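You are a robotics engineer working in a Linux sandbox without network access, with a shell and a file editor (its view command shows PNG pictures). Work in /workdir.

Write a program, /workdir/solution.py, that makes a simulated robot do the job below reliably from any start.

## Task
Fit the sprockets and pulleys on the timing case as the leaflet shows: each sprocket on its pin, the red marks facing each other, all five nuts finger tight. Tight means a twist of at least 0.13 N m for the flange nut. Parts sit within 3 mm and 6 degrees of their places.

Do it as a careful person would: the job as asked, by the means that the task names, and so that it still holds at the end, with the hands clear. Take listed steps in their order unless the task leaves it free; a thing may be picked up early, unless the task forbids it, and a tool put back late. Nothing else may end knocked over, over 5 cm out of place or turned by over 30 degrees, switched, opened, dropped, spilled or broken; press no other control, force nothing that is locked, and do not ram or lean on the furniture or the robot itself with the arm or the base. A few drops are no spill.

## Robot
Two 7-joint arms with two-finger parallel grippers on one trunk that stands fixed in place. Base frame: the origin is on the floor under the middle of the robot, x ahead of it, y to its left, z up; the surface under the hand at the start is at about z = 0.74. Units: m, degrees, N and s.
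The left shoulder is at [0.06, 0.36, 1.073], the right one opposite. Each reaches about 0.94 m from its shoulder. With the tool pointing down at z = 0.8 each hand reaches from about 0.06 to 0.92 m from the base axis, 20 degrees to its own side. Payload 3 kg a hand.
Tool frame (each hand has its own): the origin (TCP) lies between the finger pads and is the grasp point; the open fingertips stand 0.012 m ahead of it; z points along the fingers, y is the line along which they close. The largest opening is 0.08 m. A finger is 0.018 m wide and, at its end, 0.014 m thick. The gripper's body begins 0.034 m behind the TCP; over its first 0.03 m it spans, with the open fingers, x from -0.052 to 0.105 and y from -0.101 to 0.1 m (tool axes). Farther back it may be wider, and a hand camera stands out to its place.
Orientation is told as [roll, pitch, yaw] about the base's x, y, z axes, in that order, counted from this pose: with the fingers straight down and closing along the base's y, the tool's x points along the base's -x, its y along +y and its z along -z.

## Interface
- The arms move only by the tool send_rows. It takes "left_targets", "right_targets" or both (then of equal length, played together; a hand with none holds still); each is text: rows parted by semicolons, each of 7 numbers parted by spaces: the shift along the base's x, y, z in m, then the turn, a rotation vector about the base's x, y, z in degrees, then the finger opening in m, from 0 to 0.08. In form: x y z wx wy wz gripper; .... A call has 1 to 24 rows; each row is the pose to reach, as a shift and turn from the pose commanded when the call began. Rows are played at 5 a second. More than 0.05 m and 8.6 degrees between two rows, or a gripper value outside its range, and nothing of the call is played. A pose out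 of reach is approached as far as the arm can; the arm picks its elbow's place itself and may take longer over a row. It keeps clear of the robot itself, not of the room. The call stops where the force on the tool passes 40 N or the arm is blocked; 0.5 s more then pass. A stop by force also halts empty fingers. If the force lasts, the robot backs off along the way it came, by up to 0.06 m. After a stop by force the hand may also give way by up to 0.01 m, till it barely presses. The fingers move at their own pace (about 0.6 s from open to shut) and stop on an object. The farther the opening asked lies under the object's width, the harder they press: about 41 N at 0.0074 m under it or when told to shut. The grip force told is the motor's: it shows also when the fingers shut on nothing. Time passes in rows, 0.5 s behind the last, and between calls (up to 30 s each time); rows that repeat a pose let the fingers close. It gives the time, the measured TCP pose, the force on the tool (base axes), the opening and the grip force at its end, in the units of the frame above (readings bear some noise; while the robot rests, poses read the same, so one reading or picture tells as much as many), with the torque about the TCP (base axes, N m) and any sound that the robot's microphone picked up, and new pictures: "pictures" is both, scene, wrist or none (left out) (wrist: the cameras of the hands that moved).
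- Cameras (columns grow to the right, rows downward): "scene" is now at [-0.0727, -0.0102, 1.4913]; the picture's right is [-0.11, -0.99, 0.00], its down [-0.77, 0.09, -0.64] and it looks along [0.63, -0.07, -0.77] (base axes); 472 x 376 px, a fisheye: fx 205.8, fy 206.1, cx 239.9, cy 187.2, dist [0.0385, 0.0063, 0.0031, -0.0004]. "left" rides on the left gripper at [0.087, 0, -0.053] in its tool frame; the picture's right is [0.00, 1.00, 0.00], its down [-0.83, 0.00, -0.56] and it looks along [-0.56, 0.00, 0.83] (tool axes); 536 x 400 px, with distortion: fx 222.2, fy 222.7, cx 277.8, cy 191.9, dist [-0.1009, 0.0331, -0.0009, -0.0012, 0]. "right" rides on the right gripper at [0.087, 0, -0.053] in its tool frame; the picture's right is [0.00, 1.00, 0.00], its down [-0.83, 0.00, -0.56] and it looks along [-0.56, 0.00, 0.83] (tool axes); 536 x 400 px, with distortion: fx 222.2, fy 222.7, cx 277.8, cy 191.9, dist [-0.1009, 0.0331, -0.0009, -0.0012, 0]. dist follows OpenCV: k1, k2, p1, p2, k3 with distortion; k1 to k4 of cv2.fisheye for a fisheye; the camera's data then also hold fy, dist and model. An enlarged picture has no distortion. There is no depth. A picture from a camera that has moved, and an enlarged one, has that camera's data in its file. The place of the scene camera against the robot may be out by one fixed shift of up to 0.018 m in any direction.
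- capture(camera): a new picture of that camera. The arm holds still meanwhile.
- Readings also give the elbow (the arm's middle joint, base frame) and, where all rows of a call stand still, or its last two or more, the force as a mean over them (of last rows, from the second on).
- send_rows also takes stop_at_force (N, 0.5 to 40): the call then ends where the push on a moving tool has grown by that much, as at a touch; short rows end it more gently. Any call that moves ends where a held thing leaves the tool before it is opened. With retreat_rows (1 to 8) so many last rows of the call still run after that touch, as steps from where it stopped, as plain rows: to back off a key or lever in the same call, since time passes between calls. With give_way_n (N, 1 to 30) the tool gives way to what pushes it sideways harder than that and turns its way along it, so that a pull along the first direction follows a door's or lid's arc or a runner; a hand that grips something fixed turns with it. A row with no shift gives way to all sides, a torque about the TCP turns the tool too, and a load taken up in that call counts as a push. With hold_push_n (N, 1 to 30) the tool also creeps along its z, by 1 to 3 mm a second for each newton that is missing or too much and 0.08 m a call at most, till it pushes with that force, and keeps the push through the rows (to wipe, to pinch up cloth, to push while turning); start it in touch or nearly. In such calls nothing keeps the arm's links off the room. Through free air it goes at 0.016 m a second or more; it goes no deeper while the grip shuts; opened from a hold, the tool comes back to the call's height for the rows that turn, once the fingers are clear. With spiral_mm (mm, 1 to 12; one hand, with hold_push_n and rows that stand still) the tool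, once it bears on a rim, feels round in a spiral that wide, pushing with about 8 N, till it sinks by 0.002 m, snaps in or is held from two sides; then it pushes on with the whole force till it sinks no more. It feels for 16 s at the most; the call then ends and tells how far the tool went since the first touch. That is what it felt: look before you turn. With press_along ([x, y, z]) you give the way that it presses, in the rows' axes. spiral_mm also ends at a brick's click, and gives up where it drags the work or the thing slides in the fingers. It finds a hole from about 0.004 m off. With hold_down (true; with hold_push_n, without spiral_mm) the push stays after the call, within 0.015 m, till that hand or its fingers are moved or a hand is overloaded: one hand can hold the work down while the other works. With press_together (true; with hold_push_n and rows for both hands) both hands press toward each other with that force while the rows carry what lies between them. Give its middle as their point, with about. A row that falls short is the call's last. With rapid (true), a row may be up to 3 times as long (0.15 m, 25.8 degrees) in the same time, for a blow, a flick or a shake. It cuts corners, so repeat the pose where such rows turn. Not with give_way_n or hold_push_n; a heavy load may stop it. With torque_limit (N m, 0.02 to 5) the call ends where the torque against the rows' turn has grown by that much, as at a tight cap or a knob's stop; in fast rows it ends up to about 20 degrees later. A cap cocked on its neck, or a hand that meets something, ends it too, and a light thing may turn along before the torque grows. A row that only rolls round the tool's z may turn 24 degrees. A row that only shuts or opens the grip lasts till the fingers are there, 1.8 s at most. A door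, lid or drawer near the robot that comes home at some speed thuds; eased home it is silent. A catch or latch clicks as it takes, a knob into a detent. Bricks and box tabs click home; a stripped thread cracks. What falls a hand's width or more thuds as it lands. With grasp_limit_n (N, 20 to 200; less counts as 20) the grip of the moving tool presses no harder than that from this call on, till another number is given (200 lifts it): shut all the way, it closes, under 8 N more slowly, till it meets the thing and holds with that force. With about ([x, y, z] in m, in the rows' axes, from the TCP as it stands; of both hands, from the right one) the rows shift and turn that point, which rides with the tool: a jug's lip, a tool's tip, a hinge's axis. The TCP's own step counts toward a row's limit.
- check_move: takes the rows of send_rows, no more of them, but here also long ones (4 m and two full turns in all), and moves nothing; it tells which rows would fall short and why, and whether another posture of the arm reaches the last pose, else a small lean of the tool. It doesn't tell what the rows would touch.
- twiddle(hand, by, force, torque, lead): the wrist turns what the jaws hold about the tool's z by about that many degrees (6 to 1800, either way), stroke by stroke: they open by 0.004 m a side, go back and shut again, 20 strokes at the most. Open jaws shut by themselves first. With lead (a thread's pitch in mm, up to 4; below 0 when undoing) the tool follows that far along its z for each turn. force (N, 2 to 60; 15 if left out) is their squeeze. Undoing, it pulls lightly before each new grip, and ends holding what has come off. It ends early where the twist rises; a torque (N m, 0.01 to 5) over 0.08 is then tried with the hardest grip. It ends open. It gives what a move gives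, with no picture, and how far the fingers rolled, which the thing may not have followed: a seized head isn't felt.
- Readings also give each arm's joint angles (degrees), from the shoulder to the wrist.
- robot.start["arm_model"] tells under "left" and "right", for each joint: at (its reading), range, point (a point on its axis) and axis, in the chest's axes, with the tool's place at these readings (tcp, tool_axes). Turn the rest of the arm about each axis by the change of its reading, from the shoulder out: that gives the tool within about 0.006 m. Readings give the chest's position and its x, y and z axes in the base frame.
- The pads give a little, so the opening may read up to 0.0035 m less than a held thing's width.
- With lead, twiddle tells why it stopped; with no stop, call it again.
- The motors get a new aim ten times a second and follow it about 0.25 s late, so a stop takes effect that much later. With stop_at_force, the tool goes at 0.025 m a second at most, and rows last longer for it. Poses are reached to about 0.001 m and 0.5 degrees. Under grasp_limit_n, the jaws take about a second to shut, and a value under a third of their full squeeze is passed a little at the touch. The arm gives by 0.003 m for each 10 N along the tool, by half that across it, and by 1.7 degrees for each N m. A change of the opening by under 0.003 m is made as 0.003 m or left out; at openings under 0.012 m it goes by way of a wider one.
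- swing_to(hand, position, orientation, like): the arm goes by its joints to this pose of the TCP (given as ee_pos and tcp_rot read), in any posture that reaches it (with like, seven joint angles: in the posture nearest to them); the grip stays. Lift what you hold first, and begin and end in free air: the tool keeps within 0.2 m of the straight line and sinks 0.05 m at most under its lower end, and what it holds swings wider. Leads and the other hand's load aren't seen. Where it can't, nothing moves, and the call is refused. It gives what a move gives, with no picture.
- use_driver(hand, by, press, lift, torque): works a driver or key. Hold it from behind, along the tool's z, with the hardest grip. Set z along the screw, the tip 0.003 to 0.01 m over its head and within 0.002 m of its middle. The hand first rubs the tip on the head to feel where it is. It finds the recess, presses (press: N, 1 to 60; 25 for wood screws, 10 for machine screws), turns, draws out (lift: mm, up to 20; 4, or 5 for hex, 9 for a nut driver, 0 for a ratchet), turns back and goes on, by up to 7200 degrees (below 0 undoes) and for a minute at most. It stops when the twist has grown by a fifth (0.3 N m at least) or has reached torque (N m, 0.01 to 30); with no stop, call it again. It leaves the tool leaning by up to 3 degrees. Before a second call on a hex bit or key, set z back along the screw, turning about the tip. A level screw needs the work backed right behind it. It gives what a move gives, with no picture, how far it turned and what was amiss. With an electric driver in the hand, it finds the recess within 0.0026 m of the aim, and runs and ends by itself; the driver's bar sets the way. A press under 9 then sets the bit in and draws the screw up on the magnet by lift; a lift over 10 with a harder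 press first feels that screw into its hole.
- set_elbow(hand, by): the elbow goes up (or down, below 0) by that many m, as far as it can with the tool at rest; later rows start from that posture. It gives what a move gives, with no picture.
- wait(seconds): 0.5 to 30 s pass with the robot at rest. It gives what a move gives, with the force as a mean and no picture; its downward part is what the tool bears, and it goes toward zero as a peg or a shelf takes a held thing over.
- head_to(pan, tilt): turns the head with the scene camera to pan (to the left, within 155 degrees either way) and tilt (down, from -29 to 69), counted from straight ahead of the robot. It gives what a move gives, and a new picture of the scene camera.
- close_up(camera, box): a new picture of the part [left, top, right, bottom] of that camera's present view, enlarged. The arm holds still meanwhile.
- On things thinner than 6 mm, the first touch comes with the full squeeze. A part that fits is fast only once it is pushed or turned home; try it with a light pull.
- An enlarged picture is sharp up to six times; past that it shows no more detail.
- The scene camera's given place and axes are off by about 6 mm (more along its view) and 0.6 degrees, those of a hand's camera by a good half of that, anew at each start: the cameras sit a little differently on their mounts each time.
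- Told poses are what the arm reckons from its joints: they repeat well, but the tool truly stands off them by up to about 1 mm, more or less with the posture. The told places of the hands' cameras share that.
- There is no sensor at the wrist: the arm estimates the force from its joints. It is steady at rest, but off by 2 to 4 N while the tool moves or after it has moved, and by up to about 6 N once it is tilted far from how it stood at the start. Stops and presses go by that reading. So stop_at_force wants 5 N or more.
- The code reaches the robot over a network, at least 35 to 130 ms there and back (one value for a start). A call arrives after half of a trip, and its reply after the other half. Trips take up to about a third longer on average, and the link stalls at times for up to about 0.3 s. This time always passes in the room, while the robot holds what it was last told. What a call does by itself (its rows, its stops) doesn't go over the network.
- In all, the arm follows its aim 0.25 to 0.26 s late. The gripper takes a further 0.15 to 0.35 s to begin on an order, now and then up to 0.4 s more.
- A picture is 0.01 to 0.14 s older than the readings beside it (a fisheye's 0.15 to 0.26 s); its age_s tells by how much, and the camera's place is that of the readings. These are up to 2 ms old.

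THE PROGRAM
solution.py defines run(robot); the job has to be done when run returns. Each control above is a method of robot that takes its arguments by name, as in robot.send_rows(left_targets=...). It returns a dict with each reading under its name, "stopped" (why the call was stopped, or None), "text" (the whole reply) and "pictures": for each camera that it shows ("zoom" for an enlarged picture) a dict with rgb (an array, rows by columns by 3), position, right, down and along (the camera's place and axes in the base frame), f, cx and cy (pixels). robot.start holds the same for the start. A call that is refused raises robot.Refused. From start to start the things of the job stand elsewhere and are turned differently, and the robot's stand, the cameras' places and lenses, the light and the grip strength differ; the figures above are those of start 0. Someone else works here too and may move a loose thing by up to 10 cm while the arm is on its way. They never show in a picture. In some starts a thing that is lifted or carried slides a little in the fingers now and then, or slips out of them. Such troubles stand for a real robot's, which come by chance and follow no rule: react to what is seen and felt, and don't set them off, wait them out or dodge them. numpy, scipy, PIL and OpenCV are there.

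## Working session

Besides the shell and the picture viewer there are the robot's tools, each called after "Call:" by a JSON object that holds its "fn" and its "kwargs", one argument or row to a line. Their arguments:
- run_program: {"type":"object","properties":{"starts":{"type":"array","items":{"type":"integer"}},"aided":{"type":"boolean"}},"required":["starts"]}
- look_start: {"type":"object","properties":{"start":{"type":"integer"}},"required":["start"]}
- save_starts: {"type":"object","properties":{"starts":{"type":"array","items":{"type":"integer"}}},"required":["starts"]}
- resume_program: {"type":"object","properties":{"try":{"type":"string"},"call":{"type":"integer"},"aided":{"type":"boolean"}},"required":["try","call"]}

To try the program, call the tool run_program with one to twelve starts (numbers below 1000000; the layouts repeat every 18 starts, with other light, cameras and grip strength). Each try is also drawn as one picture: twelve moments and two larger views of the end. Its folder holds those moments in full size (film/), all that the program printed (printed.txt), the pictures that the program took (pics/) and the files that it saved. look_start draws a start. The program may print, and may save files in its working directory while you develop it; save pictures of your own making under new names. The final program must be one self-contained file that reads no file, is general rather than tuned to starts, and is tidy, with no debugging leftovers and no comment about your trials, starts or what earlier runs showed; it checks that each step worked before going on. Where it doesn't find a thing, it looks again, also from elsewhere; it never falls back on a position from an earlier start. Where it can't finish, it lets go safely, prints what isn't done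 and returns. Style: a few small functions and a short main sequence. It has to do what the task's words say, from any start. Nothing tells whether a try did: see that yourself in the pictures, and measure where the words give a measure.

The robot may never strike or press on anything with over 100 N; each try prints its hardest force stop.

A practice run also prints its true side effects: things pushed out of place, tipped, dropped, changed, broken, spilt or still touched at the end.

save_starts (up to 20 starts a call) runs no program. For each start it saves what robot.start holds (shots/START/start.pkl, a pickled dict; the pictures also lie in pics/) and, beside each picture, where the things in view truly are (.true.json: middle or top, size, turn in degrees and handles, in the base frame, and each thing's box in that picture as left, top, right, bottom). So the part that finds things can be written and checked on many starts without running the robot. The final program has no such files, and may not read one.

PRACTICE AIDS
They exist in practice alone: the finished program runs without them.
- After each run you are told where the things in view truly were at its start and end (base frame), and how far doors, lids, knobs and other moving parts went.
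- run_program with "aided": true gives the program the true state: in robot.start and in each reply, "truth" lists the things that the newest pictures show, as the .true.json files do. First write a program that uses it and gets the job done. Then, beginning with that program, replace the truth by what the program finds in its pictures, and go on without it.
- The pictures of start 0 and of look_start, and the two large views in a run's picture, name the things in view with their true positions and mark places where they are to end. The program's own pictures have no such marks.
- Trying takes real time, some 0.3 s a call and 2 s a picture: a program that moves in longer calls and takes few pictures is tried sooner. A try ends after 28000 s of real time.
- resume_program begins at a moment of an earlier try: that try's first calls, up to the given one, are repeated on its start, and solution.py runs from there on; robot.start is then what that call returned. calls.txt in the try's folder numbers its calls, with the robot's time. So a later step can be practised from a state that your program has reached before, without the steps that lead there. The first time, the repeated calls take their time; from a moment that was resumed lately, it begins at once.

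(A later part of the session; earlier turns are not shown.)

```bash
cd /workdir; cp dev/main.py solution.py; cut -c1-260 runs/050_start253/log.txt | grep -v "     send . [0-9]* \[.*1090" | tail -70
```

```text
  391.0   620 c1         wait r 1 [ 349.8 -539.6 1090.2] [-0.1, -0.1, 0.0] F [-0.7, 0.9, 1.3] T 0.05 g21.1 J-24,-39,-7,152,-5,67,-27 {'seconds': 0.5}  
  396.3   628 c4         send l 8 [ 690.3  145.6 1089.5] [0.0, 0.1, -0.1] F [0.9, 0.2, 0.6] T 0.1 g41.7 J-12,25,38,88,-15,73,28   
  399.0   632 c6         send l 9 [ 690.1  445.1 1089.9] [0.0, 0.0, -0.1] F [1.7, -0.5, -0.8] T 0.08 g41.7 J-35,17,31,96,-9,70,-2   
  401.3   636 c8         send l 8 [ 420.   445.1 1089.5] [0.0, -0.1, -0.1] F [0.3, -0.2, 0.7] T 0.02 g41.7 J-38,-35,22,147,14,66,-25   
  403.9   641 c11        swin l 1 [ 350.1  539.9 1090.2] [0.0, 0.0, -0.1] F [0.2, 0.1, 1.0] T -0.03 g41.7 J-33,-38,1,152,1,67,-32 {'hand': 'left', 'position': [np.float64(0.35), np.float64(0.5398499999999999), np.float64(1.09)], 'orientation': [0, np.float64(0
  406.9   644 c12        send r 12 [ 419.8 -144.6 1089.9] [0.0, -0.1, -0.1] F [-0.1, 1.3, 0.4] T -0.03 g21.1 J-4,-28,32,140,16,65,18   
  409.2   648 c14        send r 8 [ 690.1 -145.  1089.4] [0.0, 0.2, -0.1] F [0.1, 1.3, 0.9] T -0.05 g21.1 J-8,24,34,88,-13,73,27   
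  414.1   656 c18        send r 8 [ 420.2 -445.  1089.8] [0.1, 0.1, -0.1] F [1.4, 1.2, 1.0] T -0.01 g21.1 J-32,-34,17,147,10,66,-22   
  414.1   666 c19   FIND_PARTS idler(585,-347) tensi(385,-36) belt (681,-449) crank(544,-373) flang(460,-76) flang(770,-300) flang(716,-562) flang(649,-262) flang(692,-146) tall [(array([ 779., -253.], dtype=float32), array([995., 172.], dtype=float32)), (arra
  425.2   679 c20        send r 10 [ 544.1 -373.   865.1] [0.3, 0.1, 29.9] F [1.6, 1.2, 0.3] T -0.24 g21.1 J-26,12,23,140,-9,30,-25   
  430.2   688 c22        send r 11 [ 544.3 -372.7  865. ] [0.3, 0.0, -30.0] F [-2.0, 0.8, -0.4] T 0.04 g21.1 J-17,11,15,141,-5,29,32   
  430.2   689 c23     seen v017 crank 0 [ 546.1  -371.36  739.27  335.4     0.  ] d [-0.44  0.34  0.  ] share 0.53 {'0@735': 0.53}
  430.2   691 c23     seen v017,v018 crank 0 [ 552.76 -365.71  756.71   34.63  -40.75] d [8.38 6.85 2.15] share 0.83 {'0@735': 0.28, 'lean0': 0.83}
  430.2   691 c23   LOCATE True
  430.2   692 c23   CHOOSE crank sprocket->crank lie 0 [ 552.76 -365.71  756.71   34.63  -40.75] right (52, 9) take [ 2.1  0.  26.5  0.  22. ] put [ 2.1 26.5 22. ] goal [390.  120.  740.2  70.    0. ] direct False
  435.6   698 c24        send r 9 [ 539.9 -374.7  865.1] [-0.1, -18.6, 35.0] F [-1.4, 0.6, 0.8] T 0.04 g60.8 J-56,14,52,150,10,7,-51   
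  437.1   700 c25        send r 5 [ 540.2 -375.4  806.8] [0.0, -18.5, 34.8] F [-0.5, 0.1, -0.4] T -0.06 g60.8 J-40,24,34,148,3,-2,-48   
  438.6   701 c26        send r 4 [ 540.  -374.5  807.7] [0.0, -18.5, 34.8] F [-0.7, 0.1, -1.1] T -0.03 g60.8 J-40,24,34,148,3,-2,-48   
  440.8   704 c27        send r 8 [ 540.  -375.   777.9] [0.0, -18.5, 34.8] F [-2.5, 0.2, 1.8] T -0.22 g60.8 J-36,29,29,147,2,-6,-48 {'stop_at_force': 10}  
  442.7   707 c28        send r 2 [ 540. -375.  778.] [-0.1, -18.5, 34.8] F [-2.5, -0.2, 1.8] T -0.21 g51.5 J-35,29,29,147,2,-6,-48   
  444.3   711 c29        send r 5 [ 539.7 -375.4  864.9] [0.0, -18.5, 34.8] F [-1.1, -0.3, -2.6] T 0.0 g51.5 J-57,14,52,150,8,7,-50   
  447.5   717 c30        send r 13 [390.3 122.1 865.1] [-0.1, 22.0, 70.0] F [0.0, 1.3, -3.1] T 0.12 g51.5 J22,42,42,99,-31,75,6   
  448.9   720 c31        send r 4 [390.  122.  780.4] [0.0, 22.0, 70.0] F [2.0, 0.6, -2.9] T 0.18 g51.5 J25,50,37,97,-35,68,8   
  451.7   726 c32        send r 10 [390.1 121.9 765.6] [0.1, 22.0, 70.0] F [2.7, 1.5, -1.3] T 0.01 g51.5 J26,52,36,97,-36,67,8 {'stop_at_force': 6} STOP stopped in row 10 (right hand): touch 
  452.7   728 c33        send r 2 [390.2 122.  765.6] [0.0, 22.0, 70.0] F [2.7, 1.3, -1.1] T 0.02 g51.5 J26,52,36,97,-36,67,8   
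  454.1   730 c34        send r 2 [390.2 122.  765.7] [0.0, 22.0, 70.0] F [2.8, 1.2, 1.9] T 0.01 g58.5 J26,52,36,97,-36,67,8   
  455.8   732 c35        send r 5 [390.8 122.1 865.3] [0.1, 22.0, 70.0] F [-0.1, 2.4, -0.1] T 0.02 g58.5 J23,41,40,99,-30,74,5   
  459.9   737 c36        send r 16 [390.4 120.1 865. ] [-0.3, 0.1, 159.9] F [0.6, -0.8, 0.5] T -0.07 g58.5 J-0,41,58,117,-48,49,-73   
  459.9   738 c37     seen v019 crank 0 [390.13 120.19 739.27  12.58   0.  ] d [0.13 0.19 0.  ] share 0.81 {'0@735': 0.81}
  459.9   738 c37   LOCATE True
  459.9   738 c37   CHOOSE crank sprocket->crank lie 0 [390.13 120.19 739.27  12.58   0.  ] right (52, 9) take [ 0.  0. 24. 90.  0.] put [ 0. 24.  0.] goal [ 610.06 -161.75  768.2   -89.96    0.  ] direct True
  462.5   741 c38        send r 8 [390.8 120.6 865.1] [-0.1, 0.0, 102.4] F [-0.2, 1.5, 0.0] T -0.02 g61.6 J8,34,49,118,-38,44,-22   
  464.3   743 c39        send r 6 [390.4 120.9 782.1] [-0.2, 0.0, 102.6] F [-0.9, 0.7, 3.0] T -0.08 g61.6 J14,44,40,116,-47,38,-17   
  465.7   745 c40        send r 4 [390.4 119.9 782.2] [-0.2, 0.0, 102.6] F [-0.6, 1.1, 3.0] T -0.03 g61.6 J14,44,40,116,-47,38,-17   
  467.6   748 c41        send r 6 [390.1 119.9 763.5] [-0.2, 0.0, 102.6] F [0.1, 1.6, 2.9] T 0.02 g61.6 J16,46,38,115,-49,37,-16 {'stop_at_force': 10}  
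  469.5   751 c42        send r 2 [390.2 119.9 763.5] [0.0, 0.0, 102.6] F [0.0, 1.4, 2.9] T 0.01 g51.9 J16,46,38,115,-49,37,-16   
  471.3   755 c43        send r 6 [390.4 119.4 864.7] [0.0, 0.1, 102.6] F [-0.2, 1.4, -3.3] T -0.11 g51.9 J8,34,49,118,-38,44,-22   
  475.1   763 c44        send r 16 [ 610.6 -162.7  865.1] [0.0, 0.1, 0.0] F [0.0, 1.7, -3.5] T -0.04 g51.9 J-8,26,28,119,-19,39,33   
  475.1   764 c45     align v020 in_hand 3 [-1.12 -0.44 24.21 91.28 -0.46] d [-1.12 -0.44 -0.02  1.28 -0.46] share 0.77
  475.1   764 c45     align v020 in_hand 3 [ 1.08 -0.   28.58 89.76  0.1 ] d [ 1.08 -0.    0.35 -0.24  0.1 ] share 0.10
  475.1   764 c45     align v020 in_hand 3 [ 0.57 -0.   32.45 89.47 -0.15] d [ 0.57 -0.    0.22 -0.53 -0.15] share 0.17
  476.8   767 c46        send r 4 [ 608.9 -162.6  835.5] [-0.1, 0.1, 1.2] F [0.5, -0.2, -2.3] T -0.05 g51.9 J-6,30,26,119,-22,36,33   
  478.2   770 c47        send r 4 [ 610.2 -162.6  835.7] [-0.1, 0.1, 1.2] F [-0.1, -0.2, -2.4] T -0.1 g51.9 J-6,30,26,119,-22,36,33   
  479.6   772 c48        send r 4 [ 610.2 -162.6  835.7] [-0.1, 0.1, 1.2] F [-0.1, -0.4, -2.2] T -0.1 g51.9 J-6,30,26,119,-22,36,33   
  482.5   778 c49        send r 11 [ 609.5 -162.8  791.4] [-0.1, 0.1, 1.2] F [-0.7, 1.3, -1.5] T -0.04 g51.9 J-4,35,22,118,-25,32,36 {'stop_at_force': 14} STOP stopped in row 11 (right hand): touch 
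  483.5   779 c50        send r 2 [ 609.5 -162.7  791.4] [-0.1, 0.1, 1.2] F [-0.8, 0.8, -1.5] T -0.04 g51.9 J-4,35,22,118,-25,32,36   
  484.9   782 c51        send r 2 [ 609.5 -162.7  791.5] [-0.1, 0.1, 1.2] F [-0.8, 0.8, 1.5] T -0.03 g58.9 J-4,35,22,118,-25,32,36   
  486.4   784 c52        send r 4 [ 609.1 -162.6  865.7] [-0.1, 0.1, 1.2] F [0.4, 0.0, -1.2] T -0.15 g58.9 J-7,26,27,120,-19,39,31   
  486.4   784 c52   ATTEMPT crank sprocket->crank
  487.8   785 c53        send r 4 [ 610.2 -162.4  865.6] [-0.1, 0.1, 1.2] F [-0.4, 0.3, -1.0] T -0.18 g58.9 J-7,26,27,119,-19,39,31   
  487.8   788 c54   IS_HOME True [-0.43  0.05  0.45  1.74  0.  ]
  487.8   788 c54     seen v021 crank 0 [ 610.31 -162.23  767.73  -88.27    0.  ] d [-0.43  0.05  0.45] share 0.78 {'0@765': 0.78, '0@770': 0.68, '0@775': 0.57, '0@780': 0.1, '0@785': 0.23, '0@790': 0.18, '0@795': 0.36, '0@800': 0.25, '0@805': 0.15}
  487.8   788 c54   LOCATE True
  487.8   788 c54   IS_HOME True [-0.43  0.05  0.45  1.74  0.  ]
  487.8   788 c54   END
```

```bash
cd /workdir && cp dev/main.py dev/main_v11.py && cmp dev/main.py solution.py && echo same && wc -l solution.py && ls runs | tail -5
```

```text
same
1301 solution.py
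048_start256
048_start257
048_start258
048_start259
050_start253
```

Call:
{"fn": "run_program", "kwargs": {
  "starts": [260,261,262,263,264,265,266,267,268,269,270,271]
}}

```text
start 260: the program ran to its end; ended at 1584 s after 570 calls; force stops 1, the hardest at 40 N; side effects: none; picture: runs/051_start260/film.png
truly, at the start (base frame, m): drive pin middle [0.608, 0.493, 0.752], turned 178.0 degrees; cam sprocket middle [0.445, 0.122, 0.755], turned -73.0 degrees; sprocket washer middle [0.768, 0.308, 0.756], turned -116.0 degrees; drive pin middle [0.747, 0.126, 0.752], turned -88.0 degrees; cam sprocket middle [0.601, 0.214, 0.755], turned -83.0 degrees; sprocket washer middle [0.743, 0.257, 0.756], turned -116.0 degrees; crank sprocket middle [0.645, -0.412, 0.753], turned 94.0 degrees; belt guide middle [0.676, -0.288, 0.756], turned -102.0 degrees; idler pulley middle [0.709, -0.181, 0.753], turned 55.0 degrees; tensioner pulley middle [0.56, -0.418, 0.753], turned 65.0 degrees; flange nut middle [0.39, -0.381, 0.746], turned -123.0 degrees; flange nut middle [0.817, -0.426, 0.746], turned 131.0 degrees; flange nut middle [0.765, -0.399, 0.746], turned -74.0 degrees; flange nut middle [0.41, -0.05, 0.746], turned -93.0 degrees; flange nut middle [0.554, -0.507, 0.746], turned -39.0 degrees; guide rest middle [0.676, -0.288, 0.747], turned -102.0 degrees
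truly, at the end (base frame, m): drive pin middle [0.569, 0.063, 0.768], turned -12.0 degrees; cam sprocket middle [0.553, 0.063, 0.783], turned 1.0 degrees; sprocket washer middle [0.553, 0.063, 0.8], turned -136.0 degrees; drive pin middle [0.651, 0.063, 0.768], turned -84.0 degrees; cam sprocket middle [0.667, 0.063, 0.783], turned -178.0 degrees; sprocket washer middle [0.667, 0.063, 0.8], turned -146.0 degrees; crank sprocket middle [0.61, -0.162, 0.781], turned -87.0 degrees; belt guide middle [0.61, -0.161, 0.796], turned -84.0 degrees; idler pulley middle [0.676, -0.067, 0.781], turned 54.0 degrees; tensioner pulley middle [0.544, -0.054, 0.781], turned 105.0 degrees; flange nut middle [0.553, 0.063, 0.809], turned -129.0 degrees; flange nut middle [0.676, -0.067, 0.801], turned -131.0 degrees; flange nut middle [0.61, -0.162, 0.804], turned -88.0 degrees; flange nut middle [0.667, 0.063, 0.809], turned -129.0 degrees; flange nut middle [0.544, -0.054, 0.801], turned 1.0 degrees; pin rack middle [0.55, 0.345, 0.748], turned -90.0 degrees

start 261: the program ran to its end; ended at 1664 s after 624 calls; force stops 0; side effects: none; picture: runs/051_start261/film.png
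truly, at the start (base frame, m): drive pin middle [0.631, 0.492, 0.752], turned -64.0 degrees; cam sprocket middle [0.454, 0.238, 0.755], turned 135.0 degrees; sprocket washer middle [0.765, 0.424, 0.756], turned -79.0 degrees; drive pin middle [0.673, 0.449, 0.752], turned 142.0 degrees; cam sprocket middle [0.625, 0.325, 0.755], turned 90.0 degrees; sprocket washer middle [0.775, 0.369, 0.756], turned -79.0 degrees; crank sprocket middle [0.496, -0.006, 0.753], turned 74.0 degrees; belt guide middle [0.728, -0.246, 0.756], turned -101.0 degrees; idler pulley middle [0.544, -0.367, 0.753], turned -7.0 degrees; tensioner pulley middle [0.705, -0.071, 0.753], turned -85.0 degrees; flange nut middle [0.912, -0.262, 0.746], turned -3.0 degrees; flange nut middle [0.469, -0.191, 0.746], turned 82.0 degrees; flange nut middle [0.637, -0.172, 0.746], turned -169.0 degrees; flange nut middle [0.445, -0.137, 0.746], turned 62.0 degrees; flange nut middle [0.469, -0.083, 0.746], turned -29.0 degrees; guide rest middle [0.728, -0.246, 0.747], turned -101.0 degrees
truly, at the end (base frame, m): drive pin middle [0.569, 0.163, 0.768], turned 102.0 degrees; cam sprocket middle [0.553, 0.163, 0.783], turned -1.0 degrees; sprocket washer middle [0.554, 0.163, 0.8], turned -99.0 degrees; drive pin middle [0.651, 0.163, 0.768], turned 133.0 degrees; cam sprocket middle [0.667, 0.163, 0.783], turned 179.0 degrees; sprocket washer middle [0.667, 0.163, 0.8], turned -50.0 degrees; crank sprocket middle [0.61, -0.062, 0.781], turned -87.0 degrees; belt guide middle [0.61, -0.063, 0.796], turned -81.0 degrees; idler pulley middle [0.676, 0.033, 0.781], turned 22.0 degrees; tensioner pulley middle [0.544, 0.046, 0.781], turned -96.0 degrees; flange nut middle [0.676, 0.033, 0.801], turned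 0.0 degrees; flange nut middle [0.544, 0.046, 0.801], turned 120.0 degrees; flange nut middle [0.61, -0.062, 0.804], turned 98.0 degrees; flange nut middle [0.667, 0.163, 0.809], turned -72.0 degrees; pin rack middle [0.55, 0.445, 0.748], turned -90.0 degrees
flange nut at the far cam stud: the fingers did not get hold of it

start 262: the program ran to its end; ended at 1692 s after 625 calls; force stops 0; side effects: none; picture: runs/051_start262/film.png
truly, at the start (base frame, m): drive pin middle [0.806, 0.434, 0.752], turned 31.0 degrees; cam sprocket middle [0.475, 0.218, 0.755], turned -60.0 degrees; sprocket washer middle [0.725, 0.487, 0.756], turned -68.0 degrees; drive pin middle [0.555, 0.35, 0.752], turned -111.0 degrees; cam sprocket middle [0.66, 0.324, 0.755], turned -83.0 degrees; sprocket washer middle [0.746, 0.435, 0.756], turned -68.0 degrees; crank sprocket middle [0.526, -0.22, 0.753], turned 108.0 degrees; belt guide middle [0.744, -0.279, 0.756], turned -122.0 degrees; idler pulley middle [0.46, -0.023, 0.753], turned -143.0 degrees; tensioner pulley middle [0.639, -0.462, 0.753], turned -77.0 degrees; flange nut middle [0.785, 0.02, 0.746], turned 40.0 degrees; flange nut middle [0.453, -0.234, 0.746], turned 127.0 degrees; flange nut middle [0.53, -0.025, 0.746], turned -168.0 degrees; flange nut middle [0.611, -0.202, 0.746], turned 81.0 degrees; flange nut middle [0.739, -0.145, 0.746], turned 21.0 degrees; guide rest middle [0.744, -0.279, 0.747], turned -122.0 degrees
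truly, at the end (base frame, m): drive pin middle [0.619, 0.163, 0.768], turned -147.0 degrees; cam sprocket middle [0.603, 0.163, 0.783], turned 0.0 degrees; sprocket washer middle [0.603, 0.163, 0.8], turned -98.0 degrees; drive pin middle [0.701, 0.163, 0.768], turned -119.0 degrees; cam sprocket middle [0.717, 0.163, 0.783], turned -178.0 degrees; sprocket washer middle [0.717, 0.164, 0.8], turned -59.0 degrees; crank sprocket middle [0.66, -0.062, 0.781], turned -88.0 degrees; belt guide middle [0.659, -0.062, 0.796], turned -105.0 degrees; idler pulley middle [0.726, 0.033, 0.781], turned -142.0 degrees; tensioner pulley middle [0.594, 0.046, 0.781], turned -27.0 degrees; flange nut middle [0.603, 0.163, 0.809], turned -14.0 degrees; flange nut middle [0.726, 0.033, 0.801], turned 120.0 degrees; flange nut middle [0.717, 0.163, 0.809], turned 105.0 degrees; flange nut middle [0.594, 0.046, 0.801], turned 70.0 degrees; flange nut middle [0.66, -0.062, 0.804], turned 34.0 degrees; pin rack middle [0.6, 0.445, 0.748], turned -90.0 degrees
idler pulley at the idler stud: the fingers did not get hold of it

start 263: the program ran to its end; ended at 1595 s after 580 calls; force stops 0; side effects: none; picture: runs/051_start263/film.png
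truly, at the start (base frame, m): drive pin middle [0.658, 0.36, 0.752], turned -158.0 degrees; cam sprocket middle [0.357, 0.282, 0.755], turned -58.0 degrees; sprocket washer middle [0.668, 0.508, 0.756], turned -69.0 degrees; drive pin middle [0.751, 0.254, 0.752], turned 175.0 degrees; cam sprocket middle [0.577, 0.314, 0.755], turned -97.0 degrees; sprocket washer middle [0.687, 0.456, 0.756], turned -69.0 degrees; crank sprocket middle [0.529, -0.063, 0.753], turned 20.0 degrees; belt guide middle [0.715, -0.25, 0.756], turned -102.0 degrees; idler pulley middle [0.62, -0.226, 0.753], turned -111.0 degrees; tensioner pulley middle [0.383, -0.133, 0.753], turned -155.0 degrees; flange nut middle [0.41, -0.029, 0.746], turned -169.0 degrees; flange nut middle [0.546, -0.284, 0.746], turned 89.0 degrees; flange nut middle [0.748, -0.349, 0.746], turned -127.0 degrees; flange nut middle [0.651, -0.145, 0.746], turned 7.0 degrees; flange nut middle [0.908, -0.189, 0.746], turned -133.0 degrees; pin rack middle [0.55, 0.445, 0.748], turned -90.0 degrees
truly, at the end (base frame, m): drive pin middle [0.569, 0.163, 0.768], turned 15.0 degrees; cam sprocket middle [0.553, 0.163, 0.783], turned 2.0 degrees; sprocket washer middle [0.554, 0.163, 0.8], turned -96.0 degrees; drive pin middle [0.651, 0.163, 0.768], turned -179.0 degrees; cam sprocket middle [0.667, 0.163, 0.783], turned -178.0 degrees; sprocket washer middle [0.668, 0.163, 0.8], turned -50.0 degrees; crank sprocket middle [0.61, -0.062, 0.781], turned -89.0 degrees; belt guide middle [0.61, -0.062, 0.796], turned -82.0 degrees; idler pulley middle [0.676, 0.033, 0.781], turned -92.0 degrees; tensioner pulley middle [0.544, 0.046, 0.781], turned -155.0 degrees; flange nut middle [0.61, -0.062, 0.804], turned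 99.0 degrees; flange nut middle [0.676, 0.033, 0.801], turned -119.0 degrees; flange nut middle [0.667, 0.163, 0.809], turned -10.0 degrees; flange nut middle [0.544, 0.046, 0.801], turned -110.0 degrees; pin rack middle [0.55, 0.445, 0.748], turned -90.0 degrees

start 264: the program ran to its end; ended at 1779 s after 645 calls; force stops 0; side effects: none; picture: runs/051_start264/film.png
truly, at the start (base frame, m): drive pin middle [0.549, 0.344, 0.752], turned -27.0 degrees; cam sprocket middle [0.484, 0.127, 0.755], turned -122.0 degrees; sprocket washer middle [0.774, 0.192, 0.756], turned -90.0 degrees; drive pin middle [0.901, 0.262, 0.752], turned 128.0 degrees; cam sprocket middle [0.66, 0.127, 0.755], turned -88.0 degrees; sprocket washer middle [0.773, 0.136, 0.756], turned -90.0 degrees; crank sprocket middle [0.578, -0.33, 0.753], turned 133.0 degrees; belt guide middle [0.784, -0.491, 0.756], turned -106.0 degrees; idler pulley middle [0.498, -0.224, 0.753], turned -53.0 degrees; tensioner pulley middle [0.92, -0.421, 0.753], turned 47.0 degrees; flange nut middle [0.723, -0.364, 0.746], turned 180.0 degrees; flange nut middle [0.699, -0.308, 0.746], turned 87.0 degrees; flange nut middle [0.768, -0.378, 0.746], turned -32.0 degrees; flange nut middle [0.7, -0.596, 0.746], turned 87.0 degrees; flange nut middle [0.595, -0.427, 0.746], turned -152.0 degrees; pin rack middle [0.6, 0.245, 0.748], turned -90.0 degrees
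truly, at the end (base frame, m): drive pin middle [0.619, -0.037, 0.768], turned 151.0 degrees; cam sprocket middle [0.603, -0.037, 0.783], turned 1.0 degrees; sprocket washer middle [0.603, -0.038, 0.8], turned -111.0 degrees; drive pin middle [0.701, -0.037, 0.768], turned 70.0 degrees; cam sprocket middle [0.717, -0.037, 0.783], turned -179.0 degrees; sprocket washer middle [0.717, -0.038, 0.8], turned -81.0 degrees; crank sprocket middle [0.66, -0.262, 0.781], turned -87.0 degrees; belt guide middle [0.66, -0.261, 0.796], turned -87.0 degrees; idler pulley middle [0.726, -0.167, 0.781], turned -53.0 degrees; tensioner pulley middle [0.594, -0.154, 0.781], turned 67.0 degrees; flange nut middle [0.603, -0.037, 0.809], turned -141.0 degrees; flange nut middle [0.717, -0.037, 0.809], turned 162.0 degrees; flange nut middle [0.66, -0.262, 0.804], turned -38.0 degrees; flange nut middle [0.726, -0.167, 0.801], turned 110.0 degrees; flange nut middle [0.594, -0.154, 0.801], turned -130.0 degrees
crank sprocket at the crank stud: the fingers did not get hold of it

start 265: the program ran to its end; ended at 1655 s after 623 calls; force stops 0; side effects: none; picture: runs/051_start265/film.png
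truly, at the start (base frame, m): drive pin middle [0.528, 0.113, 0.752], turned 74.0 degrees; cam sprocket middle [0.428, 0.239, 0.755], turned -163.0 degrees; sprocket washer middle [0.681, 0.402, 0.756], turned -87.0 degrees; drive pin middle [0.555, 0.268, 0.752], turned 180.0 degrees; cam sprocket middle [0.806, 0.421, 0.755], turned 119.0 degrees; sprocket washer middle [0.684, 0.346, 0.756], turned -87.0 degrees; crank sprocket middle [0.618, -0.118, 0.753], turned 67.0 degrees; belt guide middle [0.779, -0.284, 0.756], turned -91.0 degrees; idler pulley middle [0.697, -0.406, 0.753], turned 107.0 degrees; tensioner pulley middle [0.436, -0.243, 0.753], turned 83.0 degrees; flange nut middle [0.868, -0.176, 0.746], turned 90.0 degrees; flange nut middle [0.488, -0.025, 0.746], turned -81.0 degrees; flange nut middle [0.665, -0.179, 0.746], turned 105.0 degrees; flange nut middle [0.649, -0.275, 0.746], turned 49.0 degrees; flange nut middle [0.789, -0.17, 0.746], turned -32.0 degrees; washer rest middle [0.682, 0.374, 0.747], turned -87.0 degrees
truly, at the end (base frame, m): drive pin middle [0.619, 0.163, 0.768], turned -78.0 degrees; cam sprocket middle [0.603, 0.163, 0.783], turned 0.0 degrees; sprocket washer middle [0.604, 0.163, 0.8], turned -115.0 degrees; drive pin middle [0.701, 0.163, 0.768], turned -174.0 degrees; cam sprocket middle [0.717, 0.163, 0.783], turned 180.0 degrees; sprocket washer middle [0.717, 0.164, 0.8], turned -47.0 degrees; crank sprocket middle [0.66, -0.062, 0.781], turned -89.0 degrees; belt guide middle [0.659, -0.062, 0.796], turned -72.0 degrees; idler pulley middle [0.726, 0.033, 0.781], turned 137.0 degrees; tensioner pulley middle [0.594, 0.046, 0.781], turned 103.0 degrees; flange nut middle [0.726, 0.033, 0.801], turned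 60.0 degrees; flange nut middle [0.717, 0.163, 0.809], turned -133.0 degrees; flange nut middle [0.603, 0.163, 0.809], turned 58.0 degrees; flange nut middle [0.594, 0.046, 0.801], turned 70.0 degrees; flange nut middle [0.66, -0.062, 0.804], turned -23.0 degrees; pin rack middle [0.6, 0.445, 0.748], turned -90.0 degrees
flange nut at the tensioner stud: the right hand was stopped: stopped in row 5 (right hand): the held thing left the tool; the commanded pose is now the measured one

start 266: the program ran to its end; ended at 1550 s after 566 calls; force stops 0; side effects: none; picture: runs/051_start266/film.png
truly, at the start (base frame, m): drive pin middle [0.583, 0.292, 0.752], turned -11.0 degrees; cam sprocket middle [0.428, 0.187, 0.755], turned 151.0 degrees; sprocket washer middle [0.79, 0.488, 0.756], turned -104.0 degrees; drive pin middle [0.549, 0.363, 0.752], turned 60.0 degrees; cam sprocket middle [0.72, 0.277, 0.755], turned 38.0 degrees; sprocket washer middle [0.777, 0.433, 0.756], turned -104.0 degrees; crank sprocket middle [0.534, -0.408, 0.753], turned -177.0 degrees; belt guide middle [0.833, -0.286, 0.756], turned -101.0 degrees; idler pulley middle [0.694, -0.444, 0.753], turned -13.0 degrees; tensioner pulley middle [0.74, -0.139, 0.753], turned -34.0 degrees; flange nut middle [0.628, -0.276, 0.746], turned 99.0 degrees; flange nut middle [0.75, -0.219, 0.746], turned -4.0 degrees; flange nut middle [0.515, -0.32, 0.746], turned 114.0 degrees; flange nut middle [0.589, -0.086, 0.746], turned -106.0 degrees; flange nut middle [0.729, -0.285, 0.746], turned -37.0 degrees; pin rack middle [0.6, 0.445, 0.748], turned -90.0 degrees
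truly, at the end (base frame, m): drive pin middle [0.701, 0.163, 0.768], turned -7.0 degrees; cam sprocket middle [0.603, 0.163, 0.783], turned 0.0 degrees; sprocket washer middle [0.603, 0.163, 0.8], turned -134.0 degrees; drive pin middle [0.619, 0.163, 0.768], turned -124.0 degrees; cam sprocket middle [0.717, 0.163, 0.783], turned 179.0 degrees; sprocket washer middle [0.717, 0.164, 0.8], turned -174.0 degrees; crank sprocket middle [0.66, -0.062, 0.781], turned -91.0 degrees; belt guide middle [0.659, -0.063, 0.796], turned -91.0 degrees; idler pulley middle [0.726, 0.033, 0.781], turned 26.0 degrees; tensioner pulley middle [0.594, 0.046, 0.781], turned 6.0 degrees; flange nut middle [0.66, -0.062, 0.804], turned 100.0 degrees; flange nut middle [0.603, 0.163, 0.809], turned -7.0 degrees; flange nut middle [0.726, 0.033, 0.801], turned 120.0 degrees; flange nut middle [0.717, 0.163, 0.809], turned -7.0 degrees; flange nut middle [0.594, 0.046, 0.801], turned 7.0 degrees; pin rack middle [0.6, 0.445, 0.748], turned -90.0 degrees

start 267: the program ran to its end; ended at 1670 s after 631 calls; force stops 0; side effects: none; picture: runs/051_start267/film.png
truly, at the start (base frame, m): drive pin middle [0.616, 0.441, 0.752], turned 96.0 degrees; cam sprocket middle [0.497, 0.219, 0.755], turned 163.0 degrees; sprocket washer middle [0.674, 0.39, 0.756], turned -85.0 degrees; drive pin middle [0.807, 0.09, 0.752], turned -28.0 degrees; cam sprocket middle [0.798, 0.263, 0.755], turned -94.0 degrees; sprocket washer middle [0.679, 0.334, 0.756], turned -85.0 degrees; crank sprocket middle [0.773, -0.284, 0.753], turned -93.0 degrees; belt guide middle [0.882, -0.381, 0.756], turned -122.0 degrees; idler pulley middle [0.565, -0.26, 0.753], turned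 73.0 degrees; tensioner pulley middle [0.655, -0.505, 0.753], turned 173.0 degrees; flange nut middle [0.609, -0.187, 0.746], turned 147.0 degrees; flange nut middle [0.71, -0.433, 0.746], turned -113.0 degrees; flange nut middle [0.656, -0.392, 0.746], turned -14.0 degrees; flange nut middle [0.497, -0.146, 0.746], turned 101.0 degrees; flange nut middle [0.611, -0.36, 0.746], turned 129.0 degrees; pin rack middle [0.6, 0.345, 0.748], turned -90.0 degrees
truly, at the end (base frame, m): drive pin middle [0.619, 0.063, 0.768], turned -81.0 degrees; cam sprocket middle [0.603, 0.063, 0.783], turned 2.0 degrees; sprocket washer middle [0.603, 0.063, 0.8], turned -115.0 degrees; drive pin middle [0.701, 0.063, 0.768], turned -29.0 degrees; cam sprocket middle [0.717, 0.063, 0.783], turned -179.0 degrees; sprocket washer middle [0.717, 0.062, 0.8], turned -105.0 degrees; crank sprocket middle [0.66, -0.162, 0.781], turned -87.0 degrees; belt guide middle [0.66, -0.162, 0.796], turned -102.0 degrees; idler pulley middle [0.726, -0.067, 0.781], turned 83.0 degrees; tensioner pulley middle [0.594, -0.054, 0.781], turned -147.0 degrees; flange nut middle [0.717, 0.063, 0.809], turned -113.0 degrees; flange nut middle [0.726, -0.067, 0.801], turned -70.0 degrees; flange nut middle [0.594, -0.054, 0.801], turned 0.0 degrees; flange nut middle [0.603, 0.063, 0.809], turned 108.0 degrees; flange nut middle [0.66, -0.162, 0.804], turned 148.0 degrees
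sprocket washer at the far cam stud: the left hand was stopped: stopped in row 5 (left hand): the held thing left the tool; the commanded pose is now the measured one

start 268: the program ran to its end; ended at 1593 s after 575 calls; force stops 0; side effects: none; picture: runs/051_start268/film.png
truly, at the start (base frame, m): drive pin middle [0.69, 0.276, 0.752], turned -86.0 degrees; cam sprocket middle [0.477, 0.299, 0.755], turned 118.0 degrees; sprocket washer middle [0.688, 0.516, 0.756], turned -103.0 degrees; cam sprocket middle [0.789, 0.378, 0.755], turned -5.0 degrees; sprocket washer middle [0.676, 0.461, 0.756], turned -103.0 degrees; crank sprocket middle [0.497, -0.209, 0.753], turned -163.0 degrees; belt guide middle [0.753, -0.185, 0.756], turned -63.0 degrees; idler pulley middle [0.766, -0.063, 0.753], turned -103.0 degrees; tensioner pulley middle [0.471, -0.038, 0.753], turned -3.0 degrees; flange nut middle [0.554, -0.103, 0.746], turned -171.0 degrees; flange nut middle [0.813, -0.416, 0.746], turned 145.0 degrees; flange nut middle [0.749, -0.315, 0.746], turned -106.0 degrees; flange nut middle [0.654, -0.203, 0.746], turned -75.0 degrees; flange nut middle [0.675, -0.403, 0.746], turned 44.0 degrees; pin rack middle [0.6, 0.445, 0.748], turned -90.0 degrees; washer rest middle [0.682, 0.488, 0.747], turned -103.0 degrees
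truly, at the end (base frame, m): drive pin middle [0.701, 0.163, 0.768], turned -76.0 degrees; cam sprocket middle [0.603, 0.163, 0.783], turned 0.0 degrees; sprocket washer middle [0.603, 0.163, 0.8], turned -135.0 degrees; cam sprocket middle [0.717, 0.163, 0.783], turned -178.0 degrees; sprocket washer middle [0.717, 0.163, 0.8], turned -173.0 degrees; crank sprocket middle [0.66, -0.062, 0.781], turned -87.0 degrees; belt guide middle [0.66, -0.062, 0.796], turned -53.0 degrees; idler pulley middle [0.726, 0.033, 0.781], turned -53.0 degrees; tensioner pulley middle [0.594, 0.046, 0.781], turned -3.0 degrees; flange nut middle [0.717, 0.163, 0.809], turned 168.0 degrees; flange nut middle [0.726, 0.033, 0.801], turned 60.0 degrees; flange nut middle [0.66, -0.062, 0.804], turned -83.0 degrees; flange nut middle [0.594, 0.046, 0.801], turned 70.0 degrees; pin rack middle [0.6, 0.445, 0.748], turned -90.0 degrees

start 269: the program ran to its end; ended at 1783 s after 623 calls; force stops 1, the hardest at 40 N; side effects: none; picture: runs/051_start269/film.png
truly, at the start (base frame, m): drive pin middle [0.612, 0.426, 0.752], turned -122.0 degrees; cam sprocket middle [0.473, 0.224, 0.755], turned 90.0 degrees; sprocket washer middle [0.745, 0.414, 0.756], turned -96.0 degrees; drive pin middle [0.74, 0.533, 0.752], turned -93.0 degrees; cam sprocket middle [0.7, 0.227, 0.755], turned -56.0 degrees; sprocket washer middle [0.739, 0.359, 0.756], turned -96.0 degrees; crank sprocket middle [0.631, -0.221, 0.753], turned -13.0 degrees; belt guide middle [0.729, -0.387, 0.756], turned -95.0 degrees; idler pulley middle [0.543, -0.353, 0.753], turned 67.0 degrees; tensioner pulley middle [0.912, -0.291, 0.753], turned -59.0 degrees; flange nut middle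 [0.689, -0.158, 0.746], turned 175.0 degrees; flange nut middle [0.492, -0.091, 0.746], turned -162.0 degrees; flange nut middle [0.724, -0.494, 0.746], turned 120.0 degrees; flange nut middle [0.731, 0.002, 0.746], turned 77.0 degrees; flange nut middle [0.61, -0.312, 0.746], turned -87.0 degrees; pin rack middle [0.55, 0.395, 0.748], turned -90.0 degrees
truly, at the end (base frame, m): drive pin middle [0.651, 0.113, 0.768], turned -127.0 degrees; cam sprocket middle [0.553, 0.113, 0.783], turned -1.0 degrees; sprocket washer middle [0.553, 0.114, 0.8], turned -128.0 degrees; drive pin middle [0.569, 0.113, 0.768], turned 75.0 degrees; cam sprocket middle [0.667, 0.113, 0.783], turned -179.0 degrees; sprocket washer middle [0.667, 0.113, 0.8], turned -167.0 degrees; crank sprocket middle [0.61, -0.112, 0.781], turned -88.0 degrees; belt guide middle [0.61, -0.112, 0.796], turned -74.0 degrees; idler pulley middle [0.676, -0.017, 0.781], turned 96.0 degrees; tensioner pulley middle [0.544, -0.004, 0.781], turned -9.0 degrees; flange nut middle [0.553, 0.113, 0.809], turned 55.0 degrees; flange nut middle [0.667, 0.113, 0.809], turned 164.0 degrees; flange nut middle [0.676, -0.017, 0.801], turned -180.0 degrees; flange nut middle [0.61, -0.112, 0.804], turned 86.0 degrees; flange nut middle [0.544, -0.004, 0.801], turned -50.0 degrees; pin rack middle [0.55, 0.395, 0.748], turned -90.0 degrees

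start 270: the program ran to its end; ended at 1617 s after 601 calls; force stops 0; side effects: none; picture: runs/051_start270/film.png
truly, at the start (base frame, m): drive pin middle [0.781, 0.14, 0.752], turned 49.0 degrees; cam sprocket middle [0.53, 0.13, 0.755], turned -122.0 degrees; sprocket washer middle [0.718, 0.338, 0.756], turned -86.0 degrees; drive pin middle [0.671, 0.192, 0.752], turned -4.0 degrees; cam sprocket middle [0.846, 0.302, 0.755], turned 172.0 degrees; sprocket washer middle [0.722, 0.283, 0.756], turned -86.0 degrees; crank sprocket middle [0.7, -0.605, 0.753], turned -149.0 degrees; belt guide middle [0.936, -0.398, 0.756], turned -80.0 degrees; idler pulley middle [0.565, -0.293, 0.753], turned 177.0 degrees; tensioner pulley middle [0.812, -0.184, 0.753], turned -157.0 degrees; flange nut middle [0.746, -0.351, 0.746], turned 149.0 degrees; flange nut middle [0.649, -0.434, 0.746], turned -80.0 degrees; flange nut middle [0.765, -0.528, 0.746], turned -156.0 degrees; flange nut middle [0.843, -0.382, 0.746], turned 30.0 degrees; flange nut middle [0.637, -0.347, 0.746], turned -135.0 degrees; pin rack middle [0.65, 0.295, 0.748], turned -90.0 degrees
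truly, at the end (base frame, m): drive pin middle [0.751, 0.013, 0.768], turned 58.0 degrees; cam sprocket middle [0.767, 0.013, 0.783], turned -177.0 degrees; sprocket washer middle [0.653, 0.014, 0.8], turned -116.0 degrees; drive pin middle [0.669, 0.013, 0.768], turned -170.0 degrees; cam sprocket middle [0.653, 0.013, 0.783], turned 0.0 degrees; sprocket washer middle [0.767, 0.013, 0.8], turned -67.0 degrees; crank sprocket middle [0.71, -0.212, 0.781], turned -89.0 degrees; belt guide middle [0.71, -0.212, 0.796], turned -132.0 degrees; idler pulley middle [0.776, -0.117, 0.781], turned -173.0 degrees; tensioner pulley middle [0.644, -0.104, 0.781], turned -97.0 degrees; flange nut middle [0.767, 0.013, 0.809], turned 161.0 degrees; flange nut middle [0.644, -0.104, 0.801], turned -70.0 degrees; flange nut middle [0.776, -0.117, 0.801], turned -130.0 degrees; flange nut middle [0.71, -0.212, 0.804], turned 17.0 degrees; flange nut middle [0.653, 0.013, 0.809], turned -140.0 degrees
flange nut at the crank stud: the fingers did not get hold of it

start 271: the program ran to its end; ended at 1586 s after 589 calls; force stops 0; side effects: none; picture: runs/051_start271/film.png
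truly, at the start (base frame, m): drive pin middle [0.62, 0.517, 0.752], turned 141.0 degrees; cam sprocket middle [0.44, 0.337, 0.755], turned -178.0 degrees; sprocket washer middle [0.642, 0.384, 0.756], turned -67.0 degrees; drive pin middle [0.732, 0.048, 0.752], turned 96.0 degrees; cam sprocket middle [0.672, 0.198, 0.755], turned 90.0 degrees; sprocket washer middle [0.664, 0.333, 0.756], turned -67.0 degrees; crank sprocket middle [0.449, -0.454, 0.753], turned 7.0 degrees; belt guide middle [0.681, -0.448, 0.756], turned -124.0 degrees; idler pulley middle [0.581, -0.349, 0.753], turned -89.0 degrees; tensioner pulley middle [0.386, -0.036, 0.753], turned -54.0 degrees; flange nut middle [0.718, -0.565, 0.746], turned 177.0 degrees; flange nut middle [0.694, -0.146, 0.746], turned -64.0 degrees; flange nut middle [0.772, -0.302, 0.746], turned -5.0 degrees; flange nut middle [0.653, -0.264, 0.746], turned -2.0 degrees; flange nut middle [0.462, -0.079, 0.746], turned -55.0 degrees; pin rack middle [0.55, 0.345, 0.748], turned -90.0 degrees
truly, at the end (base frame, m): drive pin middle [0.569, 0.063, 0.768], turned -55.0 degrees; cam sprocket middle [0.553, 0.063, 0.783], turned 2.0 degrees; sprocket washer middle [0.553, 0.064, 0.8], turned -97.0 degrees; cam sprocket middle [0.667, 0.063, 0.783], turned 178.0 degrees; sprocket washer middle [0.667, 0.064, 0.8], turned -67.0 degrees; crank sprocket middle [0.61, -0.162, 0.781], turned -88.0 degrees; belt guide middle [0.609, -0.162, 0.796], turned -93.0 degrees; idler pulley middle [0.676, -0.067, 0.781], turned -69.0 degrees; tensioner pulley middle [0.544, -0.054, 0.781], turned -44.0 degrees; flange nut middle [0.676, -0.067, 0.801], turned -130.0 degrees; flange nut middle [0.667, 0.063, 0.809], turned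 -20.0 degrees; flange nut middle [0.544, -0.054, 0.801], turned 119.0 degrees; flange nut middle [0.61, -0.162, 0.804], turned 31.0 degrees; flange nut middle [0.553, 0.063, 0.809], turned -80.0 degrees; pin rack middle [0.55, 0.345, 0.748], turned -90.0 degrees
```

```bash
cd /workdir && for s in 260 261 262 263 264 265 266 267 268 269 270 271; do echo "== $s"; cat runs/051_start$s/printed.txt; done; ls runs/051_start261 runs/051_start261/film; ls runs/051_start261/pics | tail -8
```

```text
== 260
== 261
flange nut at the far cam stud: the fingers did not get hold of it
== 262
idler pulley at the idler stud: the fingers did not get hold of it
== 263
== 264
crank sprocket at the crank stud: the fingers did not get hold of it
== 265
flange nut at the tensioner stud: the right hand was stopped: stopped in row 5 (right hand): the held thing left the tool; the commanded pose is now the measured one
== 266
== 267
sprocket washer at the far cam stud: the left hand was stopped: stopped in row 5 (left hand): the held thing left the tool; the commanded pose is now the measured one
== 268
== 269
== 270
flange nut at the crank stud: the fingers did not get hold of it
== 271
runs/051_start261:
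calls.txt
film
film.png
pics
printed.txt
solution.py

runs/051_start261/film:
00_0s.png
01_40s.png
02_79s.png
03_130s.png
04_189s.png
05_264s.png
06_367s.png
07_538s.png
08_999s.png
09_1227s.png
10_1444s.png
11_1664s.png
611_zoom.json
611_zoom.png
613_zoom.json
613_zoom.png
623_zoom.json
623_zoom.png
678_zoom.json
678_zoom.png
```

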